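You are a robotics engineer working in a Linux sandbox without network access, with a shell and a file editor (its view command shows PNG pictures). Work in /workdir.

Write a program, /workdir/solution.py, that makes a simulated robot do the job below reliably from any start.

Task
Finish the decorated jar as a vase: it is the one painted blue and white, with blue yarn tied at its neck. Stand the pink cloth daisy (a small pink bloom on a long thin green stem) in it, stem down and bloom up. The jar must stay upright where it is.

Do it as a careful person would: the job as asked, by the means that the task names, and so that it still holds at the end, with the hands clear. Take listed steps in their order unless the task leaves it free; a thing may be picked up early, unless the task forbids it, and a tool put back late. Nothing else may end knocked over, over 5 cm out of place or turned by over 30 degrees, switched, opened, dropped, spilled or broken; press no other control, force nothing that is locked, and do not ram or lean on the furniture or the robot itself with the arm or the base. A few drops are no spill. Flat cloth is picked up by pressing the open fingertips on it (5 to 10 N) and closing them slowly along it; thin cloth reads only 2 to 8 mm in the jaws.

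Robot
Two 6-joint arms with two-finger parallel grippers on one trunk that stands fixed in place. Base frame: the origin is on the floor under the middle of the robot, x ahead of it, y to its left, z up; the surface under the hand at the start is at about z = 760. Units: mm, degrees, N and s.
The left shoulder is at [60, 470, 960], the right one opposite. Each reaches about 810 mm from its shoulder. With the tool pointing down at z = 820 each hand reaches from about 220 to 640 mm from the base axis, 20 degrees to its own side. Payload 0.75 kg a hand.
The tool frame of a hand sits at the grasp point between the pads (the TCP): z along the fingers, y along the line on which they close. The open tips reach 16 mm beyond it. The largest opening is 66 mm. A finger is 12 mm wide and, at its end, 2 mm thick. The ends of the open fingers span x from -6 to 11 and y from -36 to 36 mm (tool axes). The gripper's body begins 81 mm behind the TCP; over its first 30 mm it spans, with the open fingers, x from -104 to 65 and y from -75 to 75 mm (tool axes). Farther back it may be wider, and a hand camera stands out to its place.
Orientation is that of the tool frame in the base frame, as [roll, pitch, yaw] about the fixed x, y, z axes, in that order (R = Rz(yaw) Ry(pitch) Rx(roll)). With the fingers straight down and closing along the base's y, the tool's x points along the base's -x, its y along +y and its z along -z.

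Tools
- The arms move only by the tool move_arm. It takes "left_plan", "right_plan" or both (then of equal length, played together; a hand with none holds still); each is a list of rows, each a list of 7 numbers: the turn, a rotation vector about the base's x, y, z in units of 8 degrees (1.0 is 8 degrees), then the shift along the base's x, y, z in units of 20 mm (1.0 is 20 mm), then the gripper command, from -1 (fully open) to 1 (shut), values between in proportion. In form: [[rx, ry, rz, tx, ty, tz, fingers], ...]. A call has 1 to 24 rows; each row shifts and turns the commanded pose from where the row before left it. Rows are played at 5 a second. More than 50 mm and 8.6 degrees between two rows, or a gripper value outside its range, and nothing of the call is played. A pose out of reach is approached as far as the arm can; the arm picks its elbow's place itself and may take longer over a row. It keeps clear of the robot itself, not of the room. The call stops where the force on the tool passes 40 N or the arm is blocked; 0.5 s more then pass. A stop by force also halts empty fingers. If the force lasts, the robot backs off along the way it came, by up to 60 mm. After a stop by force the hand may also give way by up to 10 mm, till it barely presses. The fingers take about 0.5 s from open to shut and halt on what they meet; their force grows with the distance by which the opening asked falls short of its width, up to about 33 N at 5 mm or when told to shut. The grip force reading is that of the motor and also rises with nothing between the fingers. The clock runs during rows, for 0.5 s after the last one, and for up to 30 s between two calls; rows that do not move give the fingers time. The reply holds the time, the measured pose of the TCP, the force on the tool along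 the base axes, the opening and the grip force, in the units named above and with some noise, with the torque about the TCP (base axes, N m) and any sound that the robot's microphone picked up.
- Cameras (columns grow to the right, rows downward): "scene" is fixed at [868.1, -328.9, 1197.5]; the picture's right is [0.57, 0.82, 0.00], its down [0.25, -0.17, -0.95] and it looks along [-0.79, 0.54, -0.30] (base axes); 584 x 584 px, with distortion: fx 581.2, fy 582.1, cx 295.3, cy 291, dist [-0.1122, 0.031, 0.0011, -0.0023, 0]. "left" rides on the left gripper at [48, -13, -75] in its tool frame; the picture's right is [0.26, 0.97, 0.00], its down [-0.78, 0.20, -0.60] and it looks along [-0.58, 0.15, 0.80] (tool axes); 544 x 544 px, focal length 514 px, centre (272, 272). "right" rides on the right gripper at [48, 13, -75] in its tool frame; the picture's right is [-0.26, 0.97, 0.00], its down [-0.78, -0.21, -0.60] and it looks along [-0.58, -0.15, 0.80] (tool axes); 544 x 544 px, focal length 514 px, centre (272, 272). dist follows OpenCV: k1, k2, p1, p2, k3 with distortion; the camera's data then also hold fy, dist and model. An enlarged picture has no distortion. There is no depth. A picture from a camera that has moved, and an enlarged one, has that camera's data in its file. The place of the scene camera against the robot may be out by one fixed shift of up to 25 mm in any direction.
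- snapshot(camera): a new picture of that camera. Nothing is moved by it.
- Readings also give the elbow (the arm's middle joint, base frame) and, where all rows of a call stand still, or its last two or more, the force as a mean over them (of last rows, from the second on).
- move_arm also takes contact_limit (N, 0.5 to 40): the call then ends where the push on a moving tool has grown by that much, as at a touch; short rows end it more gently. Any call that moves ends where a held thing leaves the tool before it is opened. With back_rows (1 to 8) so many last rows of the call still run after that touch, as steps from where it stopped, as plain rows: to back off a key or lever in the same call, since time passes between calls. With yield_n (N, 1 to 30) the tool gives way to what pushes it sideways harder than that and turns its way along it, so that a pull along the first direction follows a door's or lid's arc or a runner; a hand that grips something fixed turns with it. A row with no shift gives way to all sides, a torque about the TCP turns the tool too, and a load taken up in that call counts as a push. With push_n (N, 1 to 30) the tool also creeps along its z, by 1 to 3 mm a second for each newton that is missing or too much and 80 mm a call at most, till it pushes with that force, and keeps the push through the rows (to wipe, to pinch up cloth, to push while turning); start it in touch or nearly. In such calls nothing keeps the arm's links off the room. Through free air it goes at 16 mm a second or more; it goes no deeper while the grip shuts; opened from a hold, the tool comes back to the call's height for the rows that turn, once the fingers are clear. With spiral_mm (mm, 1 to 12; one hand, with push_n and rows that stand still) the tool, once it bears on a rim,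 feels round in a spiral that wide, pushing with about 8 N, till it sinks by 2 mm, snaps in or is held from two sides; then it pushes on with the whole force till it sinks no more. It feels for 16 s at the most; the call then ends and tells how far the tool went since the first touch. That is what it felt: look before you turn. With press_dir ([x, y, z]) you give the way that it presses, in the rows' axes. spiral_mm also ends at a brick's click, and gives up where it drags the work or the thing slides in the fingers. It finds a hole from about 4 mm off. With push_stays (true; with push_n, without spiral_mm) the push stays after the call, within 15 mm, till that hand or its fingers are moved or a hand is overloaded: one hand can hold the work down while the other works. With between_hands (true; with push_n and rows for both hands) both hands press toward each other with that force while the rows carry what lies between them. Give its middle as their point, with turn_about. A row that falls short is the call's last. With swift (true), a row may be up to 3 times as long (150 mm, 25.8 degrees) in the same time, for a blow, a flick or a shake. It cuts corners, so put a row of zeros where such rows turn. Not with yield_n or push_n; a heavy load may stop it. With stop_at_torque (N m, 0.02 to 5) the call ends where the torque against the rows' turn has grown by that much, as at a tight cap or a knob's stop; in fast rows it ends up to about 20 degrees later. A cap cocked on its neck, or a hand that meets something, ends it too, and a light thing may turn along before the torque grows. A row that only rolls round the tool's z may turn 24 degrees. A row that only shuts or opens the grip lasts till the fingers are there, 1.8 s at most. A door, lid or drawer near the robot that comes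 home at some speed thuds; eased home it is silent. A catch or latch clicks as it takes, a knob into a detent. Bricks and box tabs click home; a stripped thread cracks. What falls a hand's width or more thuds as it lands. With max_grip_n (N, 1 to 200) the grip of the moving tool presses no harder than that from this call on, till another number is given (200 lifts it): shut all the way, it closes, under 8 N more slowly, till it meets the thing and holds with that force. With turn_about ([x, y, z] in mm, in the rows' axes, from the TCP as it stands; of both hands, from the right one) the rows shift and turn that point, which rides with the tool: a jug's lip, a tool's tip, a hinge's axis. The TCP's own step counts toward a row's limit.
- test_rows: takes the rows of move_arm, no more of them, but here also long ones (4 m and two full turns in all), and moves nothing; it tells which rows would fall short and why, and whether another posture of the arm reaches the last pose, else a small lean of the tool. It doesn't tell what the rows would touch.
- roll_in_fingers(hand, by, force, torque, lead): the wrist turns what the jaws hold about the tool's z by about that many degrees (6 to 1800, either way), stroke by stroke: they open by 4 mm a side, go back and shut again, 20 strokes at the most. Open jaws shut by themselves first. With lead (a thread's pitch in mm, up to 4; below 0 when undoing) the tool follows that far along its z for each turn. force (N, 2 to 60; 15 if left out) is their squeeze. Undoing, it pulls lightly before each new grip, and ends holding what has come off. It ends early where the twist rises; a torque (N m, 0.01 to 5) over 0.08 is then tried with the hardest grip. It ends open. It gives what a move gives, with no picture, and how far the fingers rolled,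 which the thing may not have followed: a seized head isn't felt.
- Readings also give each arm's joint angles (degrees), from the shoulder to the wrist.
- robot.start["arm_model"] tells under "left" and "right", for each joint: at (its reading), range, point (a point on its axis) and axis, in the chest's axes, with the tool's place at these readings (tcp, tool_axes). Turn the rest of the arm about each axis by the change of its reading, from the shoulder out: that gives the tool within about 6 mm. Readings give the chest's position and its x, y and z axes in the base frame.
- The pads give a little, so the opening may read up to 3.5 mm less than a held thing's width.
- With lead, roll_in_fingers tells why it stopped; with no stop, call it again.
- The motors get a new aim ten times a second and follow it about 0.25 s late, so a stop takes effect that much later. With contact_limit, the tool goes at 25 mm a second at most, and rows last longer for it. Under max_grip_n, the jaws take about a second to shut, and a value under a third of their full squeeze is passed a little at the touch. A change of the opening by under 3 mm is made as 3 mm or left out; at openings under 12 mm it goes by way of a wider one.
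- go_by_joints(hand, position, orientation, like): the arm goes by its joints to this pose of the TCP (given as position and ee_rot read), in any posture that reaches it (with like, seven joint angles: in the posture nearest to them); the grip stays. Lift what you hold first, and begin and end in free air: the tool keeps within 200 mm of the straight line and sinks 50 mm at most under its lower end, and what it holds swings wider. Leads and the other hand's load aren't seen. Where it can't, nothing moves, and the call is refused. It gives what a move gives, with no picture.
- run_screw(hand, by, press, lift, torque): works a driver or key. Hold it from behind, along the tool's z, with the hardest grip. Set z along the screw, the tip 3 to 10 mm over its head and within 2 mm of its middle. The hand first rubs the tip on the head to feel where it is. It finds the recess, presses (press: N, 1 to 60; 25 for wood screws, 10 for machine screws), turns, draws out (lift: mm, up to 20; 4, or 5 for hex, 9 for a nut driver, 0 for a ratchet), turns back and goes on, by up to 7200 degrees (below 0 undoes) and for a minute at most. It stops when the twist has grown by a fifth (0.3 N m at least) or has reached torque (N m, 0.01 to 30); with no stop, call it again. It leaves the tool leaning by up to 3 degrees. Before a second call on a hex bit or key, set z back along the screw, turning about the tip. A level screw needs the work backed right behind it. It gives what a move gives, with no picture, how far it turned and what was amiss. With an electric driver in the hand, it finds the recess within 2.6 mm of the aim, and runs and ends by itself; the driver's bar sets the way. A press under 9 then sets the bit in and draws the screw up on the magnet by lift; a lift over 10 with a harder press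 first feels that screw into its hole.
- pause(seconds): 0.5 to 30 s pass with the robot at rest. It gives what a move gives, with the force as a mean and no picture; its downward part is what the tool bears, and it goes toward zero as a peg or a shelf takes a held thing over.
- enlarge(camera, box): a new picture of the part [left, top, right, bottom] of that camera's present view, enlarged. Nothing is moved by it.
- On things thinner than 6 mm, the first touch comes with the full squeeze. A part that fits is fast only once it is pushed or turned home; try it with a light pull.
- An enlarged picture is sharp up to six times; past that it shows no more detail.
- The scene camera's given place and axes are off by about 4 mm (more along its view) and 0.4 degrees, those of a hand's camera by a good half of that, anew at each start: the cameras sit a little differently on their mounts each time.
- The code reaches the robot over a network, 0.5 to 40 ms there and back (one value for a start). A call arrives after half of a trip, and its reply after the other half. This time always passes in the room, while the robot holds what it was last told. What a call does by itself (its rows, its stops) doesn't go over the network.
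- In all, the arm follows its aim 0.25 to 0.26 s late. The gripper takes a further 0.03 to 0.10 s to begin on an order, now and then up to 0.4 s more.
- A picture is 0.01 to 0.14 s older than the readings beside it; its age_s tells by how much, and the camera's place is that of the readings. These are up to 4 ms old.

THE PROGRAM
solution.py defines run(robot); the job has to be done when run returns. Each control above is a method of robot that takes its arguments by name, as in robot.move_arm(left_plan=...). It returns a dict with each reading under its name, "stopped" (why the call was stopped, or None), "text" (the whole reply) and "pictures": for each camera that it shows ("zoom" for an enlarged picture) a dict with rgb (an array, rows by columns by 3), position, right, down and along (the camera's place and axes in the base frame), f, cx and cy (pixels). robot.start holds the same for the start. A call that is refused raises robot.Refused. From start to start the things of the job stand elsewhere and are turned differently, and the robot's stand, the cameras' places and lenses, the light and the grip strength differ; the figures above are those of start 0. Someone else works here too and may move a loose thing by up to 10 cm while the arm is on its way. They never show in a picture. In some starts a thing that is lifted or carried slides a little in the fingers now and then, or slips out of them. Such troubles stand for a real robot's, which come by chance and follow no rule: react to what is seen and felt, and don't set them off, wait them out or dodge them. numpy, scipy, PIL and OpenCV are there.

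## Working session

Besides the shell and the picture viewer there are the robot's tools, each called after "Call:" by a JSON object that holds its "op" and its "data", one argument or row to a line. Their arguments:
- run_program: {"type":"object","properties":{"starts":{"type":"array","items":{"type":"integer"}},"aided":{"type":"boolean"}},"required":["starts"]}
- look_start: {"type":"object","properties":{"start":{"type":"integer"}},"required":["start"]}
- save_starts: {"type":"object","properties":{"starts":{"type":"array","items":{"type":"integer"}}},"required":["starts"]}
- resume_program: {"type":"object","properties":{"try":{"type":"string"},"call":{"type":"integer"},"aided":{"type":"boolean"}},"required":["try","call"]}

Start 0 reads:
clock: 0.0
left_position: [337.4, 247.8, 1081.9]
left_ee_rot: [179.6, -0.4, -180.0]
left_wrist_force: [0.0, 0.0, 1.0]
left_torque: [0.02, 0.01, -0.02]
left_finger_gap: 65.9
left_grasp_force: 0.1
left_joint angles: [38.7, -0.2, 0.0, 86.1, 0.0, 94.7, 38.6]
left_elbow: [106.1, 434.1, 1259.9]
right_position: [274.6, -94.1, 1080.4]
right_ee_rot: [-179.4, -0.3, -180.0]
right_wrist_force: [0.0, -0.4, -0.2]
right_torque: [0.07, -0.03, -0.01]
right_finger_gap: 65.9
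right_grasp_force: 0.0
right_joint angles: [60.3, 15.8, 0.0, 65.1, 0.0, 99.8, 60.3]
right_elbow: [129.0, -349.1, 1233.0]
chest position: [0.2, 0.2, 959.9]
chest axes: [[1.0, 0.0, 0.0], [0.0, 1.0, 0.0], [0.0, 0.0, 1.0]]
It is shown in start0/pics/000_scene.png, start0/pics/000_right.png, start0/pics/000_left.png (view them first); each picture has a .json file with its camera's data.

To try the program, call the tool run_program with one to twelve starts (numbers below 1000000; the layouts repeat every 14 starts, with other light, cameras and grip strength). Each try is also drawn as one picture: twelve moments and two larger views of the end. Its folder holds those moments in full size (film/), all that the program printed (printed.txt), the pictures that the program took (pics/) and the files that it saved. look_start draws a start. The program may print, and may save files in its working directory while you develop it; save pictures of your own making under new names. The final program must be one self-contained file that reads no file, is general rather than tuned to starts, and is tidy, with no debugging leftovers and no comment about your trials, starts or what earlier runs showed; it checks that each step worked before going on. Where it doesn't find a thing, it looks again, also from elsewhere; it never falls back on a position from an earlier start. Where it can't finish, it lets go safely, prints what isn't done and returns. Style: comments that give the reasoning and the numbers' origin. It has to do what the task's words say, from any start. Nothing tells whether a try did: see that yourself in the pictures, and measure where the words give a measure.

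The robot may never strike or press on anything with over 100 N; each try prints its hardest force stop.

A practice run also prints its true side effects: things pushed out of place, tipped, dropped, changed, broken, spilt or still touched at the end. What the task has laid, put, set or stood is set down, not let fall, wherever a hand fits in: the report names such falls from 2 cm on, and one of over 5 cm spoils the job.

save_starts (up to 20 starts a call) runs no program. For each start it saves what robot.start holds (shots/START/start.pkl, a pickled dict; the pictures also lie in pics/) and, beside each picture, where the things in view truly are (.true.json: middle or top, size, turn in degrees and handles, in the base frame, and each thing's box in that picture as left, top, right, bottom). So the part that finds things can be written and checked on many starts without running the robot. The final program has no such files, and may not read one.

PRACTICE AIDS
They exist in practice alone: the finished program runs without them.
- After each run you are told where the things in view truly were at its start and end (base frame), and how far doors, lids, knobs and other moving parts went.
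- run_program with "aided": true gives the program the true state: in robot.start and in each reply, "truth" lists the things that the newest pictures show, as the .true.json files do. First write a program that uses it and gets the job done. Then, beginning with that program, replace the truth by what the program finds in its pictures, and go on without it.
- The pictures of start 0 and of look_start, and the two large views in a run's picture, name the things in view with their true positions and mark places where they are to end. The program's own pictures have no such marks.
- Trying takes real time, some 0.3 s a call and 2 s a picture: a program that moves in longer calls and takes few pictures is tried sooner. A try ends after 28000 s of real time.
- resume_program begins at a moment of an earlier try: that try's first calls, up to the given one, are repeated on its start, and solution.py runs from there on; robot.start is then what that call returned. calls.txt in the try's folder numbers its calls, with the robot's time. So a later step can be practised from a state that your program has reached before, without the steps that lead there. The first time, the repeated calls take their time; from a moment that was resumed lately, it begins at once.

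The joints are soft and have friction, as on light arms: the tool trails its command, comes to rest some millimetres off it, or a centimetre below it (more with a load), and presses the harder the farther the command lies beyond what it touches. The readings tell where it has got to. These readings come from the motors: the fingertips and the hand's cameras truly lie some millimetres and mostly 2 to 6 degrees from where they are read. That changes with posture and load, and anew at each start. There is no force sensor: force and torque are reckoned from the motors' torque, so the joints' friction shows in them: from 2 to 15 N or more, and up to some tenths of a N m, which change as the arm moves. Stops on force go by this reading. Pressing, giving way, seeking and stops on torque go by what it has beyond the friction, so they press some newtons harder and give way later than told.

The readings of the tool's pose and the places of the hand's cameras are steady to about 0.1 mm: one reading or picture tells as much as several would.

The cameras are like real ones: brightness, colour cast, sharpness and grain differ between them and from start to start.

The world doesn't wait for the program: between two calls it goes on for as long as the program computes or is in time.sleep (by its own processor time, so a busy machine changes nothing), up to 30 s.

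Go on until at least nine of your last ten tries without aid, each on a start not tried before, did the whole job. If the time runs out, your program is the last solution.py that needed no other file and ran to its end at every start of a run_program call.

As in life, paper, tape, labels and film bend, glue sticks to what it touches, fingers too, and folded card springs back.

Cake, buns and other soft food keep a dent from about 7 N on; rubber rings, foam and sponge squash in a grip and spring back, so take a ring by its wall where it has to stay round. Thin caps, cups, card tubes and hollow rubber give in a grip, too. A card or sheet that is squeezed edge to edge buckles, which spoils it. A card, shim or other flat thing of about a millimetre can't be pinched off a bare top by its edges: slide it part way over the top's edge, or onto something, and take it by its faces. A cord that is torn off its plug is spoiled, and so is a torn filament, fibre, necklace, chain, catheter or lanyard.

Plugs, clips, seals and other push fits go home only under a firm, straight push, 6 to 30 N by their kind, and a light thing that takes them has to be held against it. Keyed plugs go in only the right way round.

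```bash
cd /workdir; ls -laR . | head -50; cat start0/pics/*.json; nproc; python3 -c "import cv2, scipy, numpy; print(cv2.__version__, scipy.__version__, numpy.__version__)"; pip list 2>/dev/null
```

```text
.:
total 16
drwxr-xr-x  4 agent agent 4096 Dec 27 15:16 .
drwxr-xr-x 22 root  root  4096 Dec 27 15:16 ..
drwxr-xr-x  2 agent agent 4096 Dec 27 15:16 pics
drwxr-xr-x  3 agent agent 4096 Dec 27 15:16 start0

./pics:
total 8
drwxr-xr-x 2 agent agent 4096 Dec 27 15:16 .
drwxr-xr-x 4 agent agent 4096 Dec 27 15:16 ..

./start0:
total 12
drwxr-xr-x 3 agent agent 4096 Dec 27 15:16 .
drwxr-xr-x 4 agent agent 4096 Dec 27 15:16 ..
drwxr-xr-x 2 agent agent 4096 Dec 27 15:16 pics

./start0/pics:
total 1448
drwxr-xr-x 2 agent agent   4096 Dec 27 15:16 .
drwxr-xr-x 3 agent agent   4096 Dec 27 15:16 ..
-rw-r--r-- 1 agent agent    196 Jan  1  1970 000_left.json
-rw-r--r-- 1 agent agent 525562 Jan  1  1970 000_left.png
-rw-r--r-- 1 agent agent    196 Jan  1  1970 000_right.json
-rw-r--r-- 1 agent agent 438176 Jan  1  1970 000_right.png
-rw-r--r-- 1 agent agent    273 Jan  1  1970 000_scene.json
-rw-r--r-- 1 agent agent 492427 Jan  1  1970 000_scene.png
{"position": [290.4, 233.4, 1158.0], "right": [-0.2569, 0.9664, 0.0085], "down": [0.7801, 0.2021, 0.5921], "along": [0.5705, 0.1587, -0.8058], "f": 513.9, "cx": 272.0, "cy": 272.0, "age_s": 0.028}{"position": [226.7, -81.1, 1155.2], "right": [0.2552, 0.9668, -0.0114], "down": [0.7788, -0.1985, 0.5951], "along": [0.573, -0.1608, -0.8037], "f": 513.9, "cx": 272.0, "cy": 272.0, "age_s": 0.03}{"position": [868.1, -328.9, 1197.5], "right": [0.5681, 0.823, 0.0], "down": [0.2455, -0.1695, -0.9545], "along": [-0.7855, 0.5422, -0.2983], "f": 581.2, "cx": 295.3, "cy": 291.0, "fy": 582.1, "dist": [-0.1122, 0.031, 0.0011, -0.0023, 0], "model": "radial",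 "age_s": 0.075}2
4.12.0 1.16.1 2.3.5
```

View /workdir/start0/pics/000_scene.png

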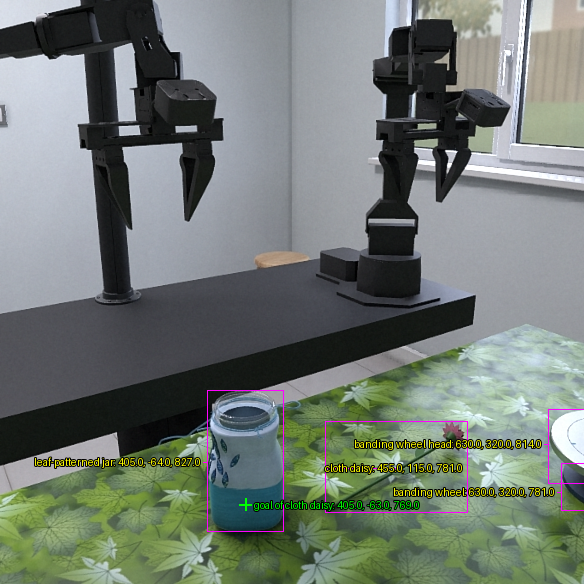

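View /workdir/start0/pics/000_right.png

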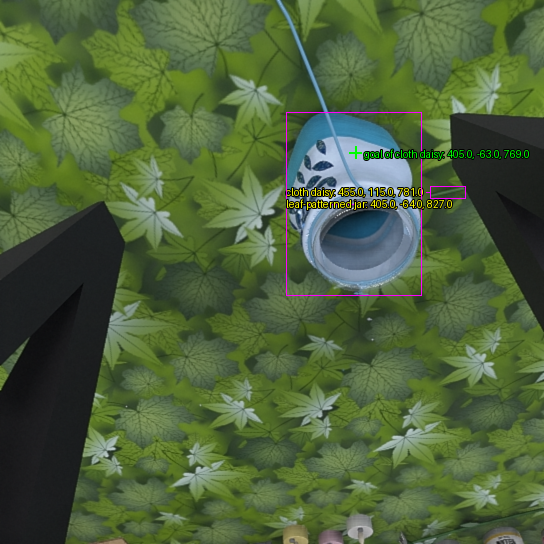

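View /workdir/start0/pics/000_left.png

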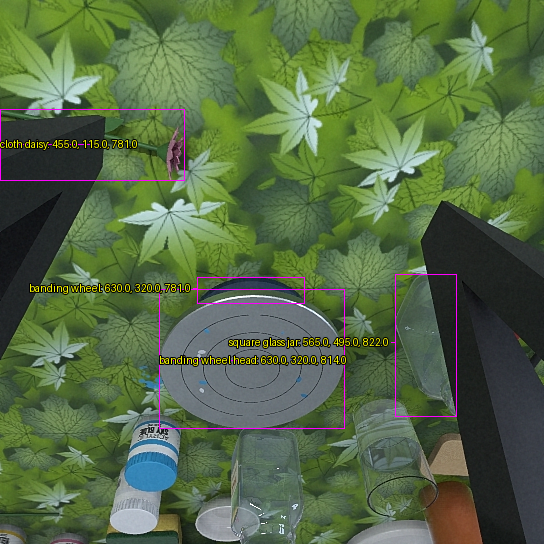

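Call:
{"op": "save_starts", "data": {
  "starts": [0,1,2,3,4,5,6,7,8,9,10,11,12,13,14,15,16,17,18,19]
}}

```text
shots/0: start.pkl, pics/000_scene.true.json, pics/000_right.true.json, pics/000_left.true.json
shots/1: start.pkl, pics/000_scene.true.json, pics/000_right.true.json, pics/000_left.true.json
shots/2: start.pkl, pics/000_scene.true.json, pics/000_right.true.json, pics/000_left.true.json
shots/3: start.pkl, pics/000_scene.true.json, pics/000_right.true.json, pics/000_left.true.json
shots/4: start.pkl, pics/000_scene.true.json, pics/000_right.true.json, pics/000_left.true.json
shots/5: start.pkl, pics/000_scene.true.json, pics/000_right.true.json, pics/000_left.true.json
shots/6: start.pkl, pics/000_scene.true.json, pics/000_right.true.json, pics/000_left.true.json
shots/7: start.pkl, pics/000_scene.true.json, pics/000_right.true.json, pics/000_left.true.json
shots/8: start.pkl, pics/000_scene.true.json, pics/000_right.true.json, pics/000_left.true.json
shots/9: start.pkl, pics/000_scene.true.json, pics/000_right.true.json, pics/000_left.true.json
shots/10: start.pkl, pics/000_scene.true.json, pics/000_right.true.json, pics/000_left.true.json
shots/11: start.pkl, pics/000_scene.true.json, pics/000_right.true.json, pics/000_left.true.json
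shots/12: start.pkl, pics/000_scene.true.json, pics/000_right.true.json, pics/000_left.true.json
shots/13: start.pkl, pics/000_scene.true.json, pics/000_right.true.json, pics/000_left.true.json
shots/14: start.pkl, pics/000_scene.true.json, pics/000_right.true.json, pics/000_left.true.json
shots/15: start.pkl, pics/000_scene.true.json, pics/000_right.true.json, pics/000_left.true.json
shots/16: start.pkl, pics/000_scene.true.json, pics/000_right.true.json, pics/000_left.true.json
shots/17: start.pkl, pics/000_scene.true.json, pics/000_right.true.json, pics/000_left.true.json
shots/18: start.pkl, pics/000_scene.true.json, pics/000_right.true.json, pics/000_left.true.json
shots/19: start.pkl, pics/000_scene.true.json, pics/000_right.true.json, pics/000_left.true.json
```

```bash
cd /workdir; ls shots/0 shots/0/pics; cat shots/0/pics/*.true.json; python3 -c "
import pickle,pprint
d=pickle.load(open('shots/0/start.pkl','rb'))
for k,v in d.items():
    if k=='pictures':
        for c,p in v.items(): print(c,{a:(b if a!='rgb' else b.shape) for a,b in p.items()})
    else: print(k); pprint.pprint(v,width=200)
"
```

```text
shots/0:
pics
start.pkl

shots/0/pics:
000_left.json
000_left.png
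000_left.true.json
000_right.json
000_right.png
000_right.true.json
000_scene.json
000_scene.png
000_scene.true.json
{"time_s": 0.0, "things": [{"name": "cloth daisy", "centre": [455.0, 115.0, 781.0], "size": [215.0, 42.0, 43.0], "yaw": 91.0, "tilt": 0, "foot_top_z": [759.0, 802.0], "box": [0, 109, 184, 180]}, {"name": "leaf-patterned jar", "centre": [405.0, -64.0, 827.0], "size": [81.0, 81.0, 135.0], "yaw": -32.0, "tilt": 0, "foot_top_z": [760.0, 895.0]}, {"name": "banding wheel head", "centre": [630.0, 320.0, 814.0], "handles": [[545.0, 320.0, 815.0]], "moves": "turns", "axis": [0.0, 0.0, 1.0], "pivot": [630.0, 320.0, 810.0], "now": -0.0, "shut_open": [0.0, 360.0], "box": [159, 289, 344, 428]}, {"name": "square glass jar", "centre": [565.0, 495.0, 822.0], "size": [72.0, 72.0, 125.0], "yaw": -90.0, "tilt": 0, "foot_top_z": [760.0, 885.0], "box": [395, 274, 456, 416]}, {"name": "banding wheel", "centre": [630.0, 320.0, 781.0], "size": [124.0, 124.0, 42.0], "yaw": -90.0, "tilt": 0, "foot_top_z": [760.0, 802.0], "box": [197, 277, 304, 303]}]}{"time_s": 0.0, "things": [{"name": "cloth daisy", "centre": [455.0, 115.0, 781.0], "size": [215.0, 42.0, 43.0], "yaw": 91.0, "tilt": 0, "foot_top_z": [759.0, 802.0], "box": [430, 186, 465, 198]}, {"name": "leaf-patterned jar", "centre": [405.0, -64.0, 827.0], "size": [81.0, 81.0, 135.0], "yaw": -32.0, "tilt": 0, "foot_top_z": [760.0, 895.0], "box": [286, 112, 421, 295]}, {"name": "banding wheel head", "centre": [630.0, 320.0, 814.0], "handles": [[545.0, 320.0, 815.0]], "moves": "turns", "axis": [0.0, 0.0, 1.0], "pivot": [630.0, 320.0, 810.0], "now": -0.0, "shut_open": [0.0, 360.0]}, {"name": "square glass jar", "centre": [565.0, 495.0, 822.0], "size": [72.0, 72.0, 125.0], "yaw": -90.0, "tilt": 0, "foot_top_z": [760.0, 885.0]}, {"name":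 "banding wheel", "centre": [630.0, 320.0, 781.0], "size": [124.0, 124.0, 42.0], "yaw": -90.0, "tilt": 0, "foot_top_z": [760.0, 802.0]}]}{"time_s": 0.0, "things": [{"name": "cloth daisy", "centre": [455.0, 115.0, 781.0], "size": [215.0, 42.0, 43.0], "yaw": 91.0, "tilt": 0, "foot_top_z": [759.0, 802.0], "box": [325, 421, 467, 512]}, {"name": "leaf-patterned jar", "centre": [405.0, -64.0, 827.0], "size": [81.0, 81.0, 135.0], "yaw": -32.0, "tilt": 0, "foot_top_z": [760.0, 895.0], "box": [207, 390, 283, 531]}, {"name": "banding wheel head", "centre": [630.0, 320.0, 814.0], "handles": [[545.0, 320.0, 815.0]], "moves": "turns", "axis": [0.0, 0.0, 1.0], "pivot": [630.0, 320.0, 810.0], "now": -0.0, "shut_open": [0.0, 360.0], "box": [548, 409, 597, 483]}, {"name": "square glass jar", "centre": [565.0, 495.0, 822.0], "size": [72.0, 72.0, 125.0], "yaw": -90.0, "tilt": 0, "foot_top_z": [760.0, 885.0]}, {"name": "banding wheel", "centre": [630.0, 320.0, 781.0], "size": [124.0, 124.0, 42.0], "yaw": -90.0, "tilt": 0, "foot_top_z": [760.0, 802.0], "box": [561, 463, 596, 510]}]}stopped
None
text
('clock: 0.0\n'
 'left_position: [337.4, 247.8, 1081.9]\n'
 'left_ee_rot: [179.6, -0.4, -180.0]\n'
 'left_wrist_force: [0.0, 0.0, 1.0]\n'
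 'left_torque: [0.02, 0.01, -0.02]\n'
 'left_finger_gap: 65.9\n'
 'left_grasp_force: 0.1\n'
 'left_joint angles: [38.7, -0.2, 0.0, 86.1, 0.0, 94.7, 38.6]\n'
 'left_elbow: [106.1, 434.1, 1259.9]\n'
 'right_position: [274.6, -94.1, 1080.4]\n'
 'right_ee_rot: [-179.4, -0.3, -180.0]\n'
 'right_wrist_force: [0.0, -0.4, -0.2]\n'
 'right_torque: [0.07, -0.03, -0.01]\n'
 'right_finger_gap: 65.9\n'
 'right_grasp_force: 0.0\n'
 'right_joint angles: [60.3, 15.8, 0.0, 65.1, 0.0, 99.8, 60.3]\n'
 'right_elbow: [129.0, -349.1, 1233.0]\n'
 'chest position: [0.2, 0.2, 959.9]\n'
 'chest axes: [[1.0, 0.0, 0.0], [0.0, 1.0, 0.0], [0.0, 0.0, 1.0]]')
clock
0.0
left_position
[337.4, 247.8, 1081.9]
left_ee_rot
[179.6, -0.4, -180.0]
left_wrist_force
[0.0, 0.0, 1.0]
left_torque
[0.02, 0.01, -0.02]
left_finger_gap
65.9
left_grasp_force
0.1
left_joint angles
[38.7, -0.2, 0.0, 86.1, 0.0, 94.7, 38.6]
left_elbow
[106.1, 434.1, 1259.9]
right_position
[274.6, -94.1, 1080.4]
right_ee_rot
[-179.4, -0.3, -180.0]
right_wrist_force
[0.0, -0.4, -0.2]
right_torque
[0.07, -0.03, -0.01]
right_finger_gap
65.9
right_grasp_force
0.0
right_joint angles
[60.3, 15.8, 0.0, 65.1, 0.0, 99.8, 60.3]
right_elbow
[129.0, -349.1, 1233.0]
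chest position
[0.2, 0.2, 959.9]
chest axes
[[1.0, 0.0, 0.0], [0.0, 1.0, 0.0], [0.0, 0.0, 1.0]]
scene {'position': array([ 868.1, -328.9, 1197.5]), 'right': array([0.5681, 0.823 , 0.    ]), 'down': array([ 0.2455, -0.1695, -0.9545]), 'along': array([-0.7855,  0.5422, -0.2983]), 'f': 581.2, 'cx': 295.3, 'cy': 291.0, 'fy': 582.1, 'dist': array([-0.1122,  0.031 ,  0.0011, -0.0023,  0.    ]), 'model': 'radial', 'age_s': 0.075, 'rgb': (584, 584, 3)}
right {'position': array([ 226.7,  -81.1, 1155.2]), 'right': array([ 0.2552,  0.9668, -0.0114]), 'down': array([ 0.7788, -0.1985,  0.5951]), 'along': array([ 0.573 , -0.1608, -0.8037]), 'f': 513.9, 'cx': 272.0, 'cy': 272.0, 'age_s': 0.03, 'rgb': (544, 544, 3)}
left {'position': array([ 290.4,  233.4, 1158. ]), 'right': array([-0.2569,  0.9664,  0.0085]), 'down': array([0.7801, 0.2021, 0.5921]), 'along': array([ 0.5705,  0.1587, -0.8058]), 'f': 513.9, 'cx': 272.0, 'cy': 272.0, 'age_s': 0.028, 'rgb': (544, 544, 3)}
arm_model
{'left': {'at': [38.7, -0.24, 0.0, 86.15, -0.02, 94.74, 38.64],
          'axis': [[0.0, 0.0, -1.0], [0.6253, 0.7804, 0.0], [0.0, 0.0, 0.0], [0.6253, 0.7804, 0.0], [-0.7784, 0.6237, -0.0713], [0.6253, 0.7804, 0.0003], [0.0086, -0.0073, 0.9999]],
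          'point': [[60.0, 470.0, -48.0], [60.0, 470.0, 0.0], [60.0, 470.0, 0.0], [105.5, 433.5, 300.2], [261.2, 308.8, 314.5], [339.0, 246.4, 321.6], [338.1, 247.2, 216.9]],
          'range': [[-175.0, 175.0], [-104.0, 70.0], [0.0, 0.0], [2.0, 178.0], [-175.0, 175.0], [-105.0, 126.0], [-175.0, 175.0]],
          'slides': [False, False, False, False, False, False, False],
          'tcp': [337.4, 247.9, 121.9],
          'tool_axes': [[-1.0, 0.0003, 0.0078], [0.0003, 1.0, 0.0073], [-0.0078, 0.0073, -0.9999]]},
 'right': {'at': [60.32, 15.78, 0.0, 65.08, 0.0, 99.8, 60.31],
           'axis': [[0.0, 0.0, 1.0], [-0.8688, 0.4952, 0.0], [0.0, 0.0, 0.0], [-0.8688, 0.4952, 0.0], [0.4889, 0.8578, 0.1589], [-0.8688, 0.4952, 0.0001], [-0.0058, -0.01, -0.9999]],
           'point': [[60.0, -470.0, -48.1], [60.0, -470.0, 0.0], [60.0, -470.0, 0.0], [128.8, -349.3, 272.5], [226.5, -177.8, 304.3], [275.4, -92.0, 320.2], [274.8, -93.1, 215.4]],
           'range': [[-175.0, 175.0], [-104.0, 70.0], [0.0, 0.0], [2.0, 178.0], [-175.0, 175.0], [-105.0, 126.0], [-175.0, 175.0]],
           'slides': [False, False, False, False, False, False, False],
           'tcp': [274.4, -94.0, 120.4],
           'tool_axes': [[-1.0, 0.0006, 0.005], [0.0005, 1.0, -0.01], [-0.005, -0.01, -0.9999]]}}
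```

```bash
cd /workdir; mkdir -p tmp; python3 -c "
import pickle,json,cv2,numpy as np
for s in range(20):
    d=pickle.load(open(f'shots/{s}/start.pkl','rb'))
    seen={}
    for c in ['scene','left','right']:
        t=json.load(open(f'shots/{s}/pics/000_{c}.true.json'))
        print(s,c,[ (x) for x in t] if isinstance(t,dict) else [x.get('name') for x in t])
    print(d['pictures']['scene']['position'],d['pictures']['scene']['along'])
"
```

```text
0 scene ['time_s', 'things']
0 left ['time_s', 'things']
0 right ['time_s', 'things']
[ 868.1 -328.9 1197.5] [-0.7855  0.5422 -0.2983]
1 scene ['time_s', 'things']
1 left ['time_s', 'things']
1 right ['time_s', 'things']
[ 813.4 -485.4 1222. ] [-0.6333  0.7007 -0.3286]
2 scene ['time_s', 'things']
2 left ['time_s', 'things']
2 right ['time_s', 'things']
[  719.6 -1294.1  1236.6] [-0.5881  0.7636 -0.2666]
3 scene ['time_s', 'things']
3 left ['time_s', 'things']
3 right ['time_s', 'things']
[ 762.1 -408.8 1255.2] [-0.5624  0.7464 -0.3558]
4 scene ['time_s', 'things']
4 left ['time_s', 'things']
4 right ['time_s', 'things']
[ 728.6 -454.1 1283.3] [-0.5905  0.7027 -0.397 ]
5 scene ['time_s', 'things']
5 left ['time_s', 'things']
5 right ['time_s', 'things']
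[ 648.5  654.7 1278.8] [-0.4363 -0.8129 -0.3859]
6 scene ['time_s', 'things']
6 left ['time_s', 'things']
6 right ['time_s', 'things']
[ 602.4 -574.6 1261.6] [-0.367   0.8503 -0.3773]
7 scene ['time_s', 'things']
7 left ['time_s', 'things']
7 right ['time_s', 'things']
[ 990.3  210.5 1126.5] [-0.929  -0.3263 -0.1749]
8 scene ['time_s', 'things']
8 left ['time_s', 'things']
8 right ['time_s', 'things']
[ 816.9  535.1 1217. ] [-0.6014 -0.7336 -0.3163]
9 scene ['time_s', 'things']
9 left ['time_s', 'things']
9 right ['time_s', 'things']
[ -86.6  570.3 1273.3] [ 0.4623 -0.7749 -0.431 ]
10 scene ['time_s', 'things']
10 left ['time_s', 'things']
10 right ['time_s', 'things']
[1001.5  -24.1 1303.6] [-0.892   0.1508 -0.4261]
11 scene ['time_s', 'things']
11 left ['time_s', 'things']
11 right ['time_s', 'things']
[ 730.1 -528.2 1218. ] [-0.5665  0.7593 -0.3201]
12 scene ['time_s', 'things']
12 left ['time_s', 'things']
12 right ['time_s', 'things']
[ 689.   583.8 1254.9] [-0.5216 -0.7724 -0.3626]
13 scene ['time_s', 'things']
13 left ['time_s', 'things']
13 right ['time_s', 'things']
[ 786.   803.2 1378.5] [-0.4385 -0.827  -0.3518]
14 scene ['time_s', 'things']
14 left ['time_s', 'things']
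14 right ['time_s', 'things']
[ 900.  -817.9 1183.4] [-0.5622  0.8088 -0.1723]
15 scene ['time_s', 'things']
15 left ['time_s', 'things']
15 right ['time_s', 'things']
[ 764.4 -524.7 1206.5] [-0.5792  0.7582 -0.2993]
16 scene ['time_s', 'things']
16 left ['time_s', 'things']
16 right ['time_s', 'things']
[1285.7 -600.  1309.7] [-0.9123  0.2893 -0.29  ]
17 scene ['time_s', 'things']
17 left ['time_s', 'things']
17 right ['time_s', 'things']
[-240.1  539.8 1187.6] [ 0.7324 -0.6289 -0.261 ]
18 scene ['time_s', 'things']
18 left ['time_s', 'things']
18 right ['time_s', 'things']
[ 570.3 -530.7 1294.6] [-0.3934  0.8171 -0.4214]
19 scene ['time_s', 'things']
19 left ['time_s', 'things']
19 right ['time_s', 'things']
[ 627.3  684.7 1246.7] [-0.4102 -0.845  -0.343 ]
```

```bash
cd /workdir; python3 -c "
import pickle,json,cv2,numpy as np
for s in range(20):
    d=pickle.load(open(f'shots/{s}/start.pkl','rb'))
    t=json.load(open(f'shots/{s}/pics/000_scene.true.json'))['things']
    print(s,'L',d['left_position'],d['left_ee_rot'],'R',d['right_position'],d['right_ee_rot'], d['chest position'])
    for x in t: print('    ',x['name'],x['centre'],x.get('size'),x.get('yaw'),x.get('tilt'),x.get('foot_top_z'),x.get('box'))
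for k in range(0,20,4):
    rows=[]
    for c in ['scene','left','right']:
        rows.append(np.hstack([cv2.resize(cv2.imread(f'shots/{s}/pics/000_{c}.png'),(500,500)) for s in range(k,k+4)]))
    cv2.imwrite(f'tmp/m{k}.png',np.vstack(rows))
"
```

```text
0 L [337.4, 247.8, 1081.9] [179.6, -0.4, -180.0] R [274.6, -94.1, 1080.4] [-179.4, -0.3, -180.0] [0.2, 0.2, 959.9]
     cloth daisy [455.0, 115.0, 781.0] [215.0, 42.0, 43.0] 91.0 0 [759.0, 802.0] [325, 421, 467, 512]
     leaf-patterned jar [405.0, -64.0, 827.0] [81.0, 81.0, 135.0] -32.0 0 [760.0, 895.0] [207, 390, 283, 531]
     banding wheel head [630.0, 320.0, 814.0] None None None None [548, 409, 597, 483]
     square glass jar [565.0, 495.0, 822.0] [72.0, 72.0, 125.0] -90.0 0 [760.0, 885.0] None
     banding wheel [630.0, 320.0, 781.0] [124.0, 124.0, 42.0] -90.0 0 [760.0, 802.0] [561, 463, 596, 510]
1 L [312.2, 168.4, 1080.9] [179.4, -0.4, 179.9] R [279.5, -77.6, 1080.5] [-179.4, -0.4, 180.0] [-0.0, -0.1, 960.1]
     cloth daisy [404.0, 233.0, 781.0] [215.0, 42.0, 43.0] -93.0 0 [759.0, 802.0] [367, 372, 460, 424]
     leaf-patterned jar [536.0, -87.0, 827.0] [81.0, 81.0, 135.0] 67.0 0 [760.0, 895.0] [323, 423, 419, 583]
     banding wheel head [630.0, 320.0, 814.0] None None None None [532, 361, 596, 425]
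2 L [397.0, 469.9, 1110.5] [180.0, -0.6, -179.9] R [298.5, -341.1, 1115.0] [-179.8, -0.3, -179.9] [0.0, -0.2, 960.1]
     cloth daisy [216.0, -702.0, 781.0] [215.0, 42.0, 43.0] -162.0 0 [759.0, 802.0] [222, 380, 321, 416]
     leaf-patterned jar [34.0, -927.0, 827.0] [81.0, 81.0, 135.0] 44.0 0 [760.0, 895.0] [101, 354, 150, 434]
3 L [313.5, 277.1, 1126.8] [179.7, -0.4, 179.9] R [288.7, -26.8, 1079.9] [-179.3, -0.4, -179.9] [-0.0, -0.1, 960.0]
     cloth daisy [390.0, 196.0, 780.0] [215.0, 42.0, 43.0] -137.0 22 [751.0, 808.0] [253, 433, 427, 469]
     leaf-patterned jar [545.0, 79.0, 827.0] [81.0, 81.0, 135.0] 99.0 0 [760.0, 895.0] [366, 437, 463, 592]
     length of yarn [465.0, 102.0, 767.0] None None None None [321, 398, 431, 592]
4 L [305.0, 180.6, 1081.2] [179.4, -0.4, 179.9] R [278.6, -80.7, 1080.4] [-179.3, -0.3, -180.0] [0.1, 0.0, 959.8]
     cloth daisy [406.0, 242.0, 781.0] [215.0, 42.0, 43.0] -35.0 0 [759.0, 802.0] [404, 376, 497, 469]
     leaf-patterned jar [411.0, -44.0, 827.0] [81.0, 81.0, 135.0] 176.0 0 [760.0, 895.0] [262, 420, 356, 576]
     length of yarn [536.0, 58.0, 767.0] None None None None [340, 408, 552, 592]
5 L [309.4, 173.5, 1081.3] [179.4, -0.3, 179.9] R [271.4, -101.4, 1081.6] [-179.5, -0.1, -180.0] [-0.0, 0.1, 959.9]
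     cloth daisy [377.0, 164.0, 781.0] [215.0, 42.0, 43.0] -150.0 0 [759.0, 802.0] [254, 434, 366, 574]
     leaf-patterned jar [488.0, -59.0, 827.0] [81.0, 81.0, 135.0] -97.0 0 [760.0, 895.0] [118, 337, 186, 454]
     length of yarn [396.0, 74.0, 752.0] None None None None [34, 364, 390, 594]
     banding wheel head [630.0, 320.0, 814.0] None None None None None
6 L [262.1, 124.8, 1081.4] [179.4, -0.3, 180.0] R [277.3, -84.9, 1080.3] [-179.3, -0.3, -180.0] [0.1, -0.1, 960.0]
     cloth daisy [498.0, 105.0, 781.0] [215.0, 42.0, 43.0] 75.0 0 [759.0, 802.0] [387, 393, 477, 496]
     leaf-patterned jar [458.0, -85.0, 827.0] [81.0, 81.0, 135.0] 63.0 0 [760.0, 895.0] [296, 425, 392, 584]
7 L [270.4, 104.4, 1081.4] [179.5, -0.4, -180.0] R [272.6, -99.5, 1108.0] [-179.4, -0.2, 179.9] [0.2, -0.1, 960.0]
     cloth daisy [419.0, 75.0, 781.0] [215.0, 42.0, 43.0] 98.0 0 [759.0, 802.0] [261, 491, 465, 534]
     leaf-patterned jar [443.0, -114.0, 827.0] [81.0, 81.0, 135.0] 1.0 0 [760.0, 895.0] [147, 379, 230, 517]
     length of yarn [327.0, -226.0, 767.0] None None None None [-7, 387, 365, 481]
8 L [306.6, 177.8, 1080.9] [179.4, -0.5, 179.9] R [271.5, -101.7, 1081.2] [-179.5, -0.4, -179.9] [0.1, -0.1, 960.0]
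     cloth daisy [459.0, 78.0, 781.0] [215.0, 42.0, 43.0] 7.0 0 [759.0, 802.0] [206, 454, 353, 545]
     leaf-patterned jar [489.0, -51.0, 827.0] [81.0, 81.0, 135.0] 152.0 0 [760.0, 895.0] [174, 349, 241, 473]
9 L [265.2, 118.1, 1080.7] [179.3, -0.4, 179.9] R [273.9, -95.1, 1081.2] [-179.4, -0.2, 180.0] [0.2, -0.0, 959.9]
     cloth daisy [333.0, 88.0, 781.0] [215.0, 42.0, 43.0] -72.0 0 [759.0, 802.0] [157, 363, 237, 504]
     leaf-patterned jar [460.0, -29.0, 827.0] [81.0, 81.0, 135.0] -79.0 0 [760.0, 895.0] [137, 269, 206, 381]
     length of yarn [328.0, 66.0, 764.0] None None None None [-5, 299, 304, 453]
10 L [260.9, 127.8, 1081.8] [179.6, -0.3, 179.9] R [281.5, -69.9, 1080.4] [-179.4, -0.3, 180.0] [-0.1, -0.0, 960.1]
     cloth daisy [370.0, 247.0, 781.0] [215.0, 42.0, 43.0] -93.0 0 [759.0, 802.0] [326, 422, 496, 457]
     leaf-patterned jar [472.0, -84.0, 827.0] [81.0, 81.0, 135.0] -82.0 0 [760.0, 895.0] [90, 418, 185, 567]
     length of yarn [358.0, 28.0, 710.0] None None None None [164, 415, 387, 592]
11 L [263.7, 121.6, 1117.2] [179.4, -0.3, 179.9] R [259.3, -130.5, 1117.6] [-179.5, -0.2, -180.0] [-0.1, -0.1, 960.1]
     cloth daisy [443.0, 162.0, 781.0] [215.0, 42.0, 43.0] -106.0 0 [759.0, 802.0] [372, 406, 485, 444]
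     leaf-patterned jar [503.0, -88.0, 827.0] [81.0, 81.0, 135.0] -121.0 0 [760.0, 895.0] [346, 427, 440, 585]
     length of yarn [468.0, 69.0, 762.0] None None None None [312, 390, 595, 575]
12 L [262.4, 124.6, 1109.0] [179.4, -0.3, 179.9] R [280.3, -75.0, 1080.8] [-179.4, -0.4, -179.9] [-0.0, 0.1, 960.1]
     cloth daisy [361.0, 141.0, 775.0] [215.0, 42.0, 43.0] -168.0 12 [739.0, 812.0] [229, 448, 374, 557]
     leaf-patterned jar [468.0, -86.0, 827.0] [81.0, 81.0, 135.0] -109.0 0 [760.0, 895.0] [98, 339, 167, 459]
     length of yarn [401.0, 55.0, 732.0] None None None None [-8, 367, 349, 594]
13 L [287.5, 38.6, 1080.3] [179.4, -0.3, 179.9] R [340.6, -306.9, 1083.1] [-179.7, -0.3, 180.0] [0.0, 0.0, 959.8]
     cloth daisy [427.0, -12.0, 781.0] [215.0, 42.0, 43.0] 146.0 0 [759.0, 802.0] [179, 432, 320, 459]
     leaf-patterned jar [479.0, -318.0, 827.0] [81.0, 81.0, 135.0] 106.0 0 [760.0, 895.0] [126, 307, 179, 390]
     length of yarn [618.0, -401.0, 767.0] None None None None [-4, 316, 134, 415]
     banding wheel head [630.0, 120.0, 814.0] None None None None [70, 469, 211, 566]
14 L [311.5, 168.7, 1081.5] [179.4, -0.4, 180.0] R [282.5, -65.7, 1080.1] [-179.3, -0.4, 180.0] [0.0, -0.1, 960.1]
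     cloth daisy [455.0, 115.0, 781.0] [215.0, 42.0, 43.0] 91.0 0 [759.0, 802.0] [363, 393, 438, 461]
     leaf-patterned jar [405.0, -64.0, 827.0] [81.0, 81.0, 135.0] -32.0 0 [760.0, 895.0] [274, 370, 340, 482]
     banding wheel head [630.0, 320.0, 814.0] None None None None [496, 371, 595, 410]
15 L [314.4, 164.1, 1081.2] [179.6, -0.4, 179.9] R [282.1, -66.0, 1080.3] [-179.4, -0.3, 180.0] [0.1, -0.0, 960.1]
     cloth daisy [405.0, 232.0, 781.0] [215.0, 42.0, 43.0] -93.0 0 [759.0, 802.0] [366, 381, 449, 433]
     leaf-patterned jar [536.0, -87.0, 827.0] [81.0, 81.0, 135.0] 67.0 0 [760.0, 895.0] [345, 429, 441, 586]
     banding wheel head [630.0, 320.0, 814.0] None None None None [523, 364, 596, 424]
16 L [397.1, 470.2, 1127.7] [179.9, -0.6, -179.9] R [336.9, -476.2, 1132.4] [-179.9, -0.4, 179.9] [0.1, -0.0, 960.1]
     cloth daisy [216.0, -702.0, 781.0] [215.0, 42.0, 43.0] -162.0 0 [759.0, 802.0] [154, 340, 180, 377]
     leaf-patterned jar [34.0, -927.0, 827.0] [81.0, 81.0, 135.0] 44.0 0 [760.0, 895.0] [92, 310, 122, 352]
17 L [349.5, 230.1, 1081.6] [179.6, -0.5, 179.9] R [289.4, -18.1, 1079.7] [-179.3, -0.4, -179.9] [0.0, -0.1, 960.2]
     cloth daisy [390.0, 196.0, 780.0] [215.0, 42.0, 43.0] -137.0 22 [751.0, 808.0] [102, 445, 270, 481]
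     leaf-patterned jar [545.0, 79.0, 827.0] [81.0, 81.0, 135.0] 99.0 0 [760.0, 895.0] [159, 313, 223, 416]
     length of yarn [465.0, 102.0, 767.0] None None None None [118, 319, 332, 503]
18 L [307.2, 177.1, 1080.9] [179.4, -0.4, 179.9] R [276.7, -86.3, 1080.6] [-179.4, -0.3, -180.0] [0.0, 0.1, 960.1]
     cloth daisy [406.0, 242.0, 781.0] [215.0, 42.0, 43.0] -35.0 0 [759.0, 802.0] [386, 374, 507, 460]
     leaf-patterned jar [411.0, -44.0, 827.0] [81.0, 81.0, 135.0] 176.0 0 [760.0, 895.0] [319, 436, 414, 593]
     length of yarn [536.0, 58.0, 767.0] None None None None [406, 390, 560, 592]
19 L [299.5, 189.8, 1081.5] [179.5, -0.3, 179.9] R [283.1, -62.7, 1081.1] [-179.4, -0.3, -179.9] [-0.0, 0.2, 959.9]
     cloth daisy [377.0, 164.0, 781.0] [215.0, 42.0, 43.0] -150.0 0 [759.0, 802.0] [242, 433, 364, 564]
     leaf-patterned jar [488.0, -59.0, 827.0] [81.0, 81.0, 135.0] -97.0 0 [760.0, 895.0] [122, 333, 187, 449]
     length of yarn [396.0, 74.0, 752.0] None None None None [26, 358, 393, 581]
     banding wheel head [630.0, 320.0, 814.0] None None None None [51, 573, 180, 594]
```

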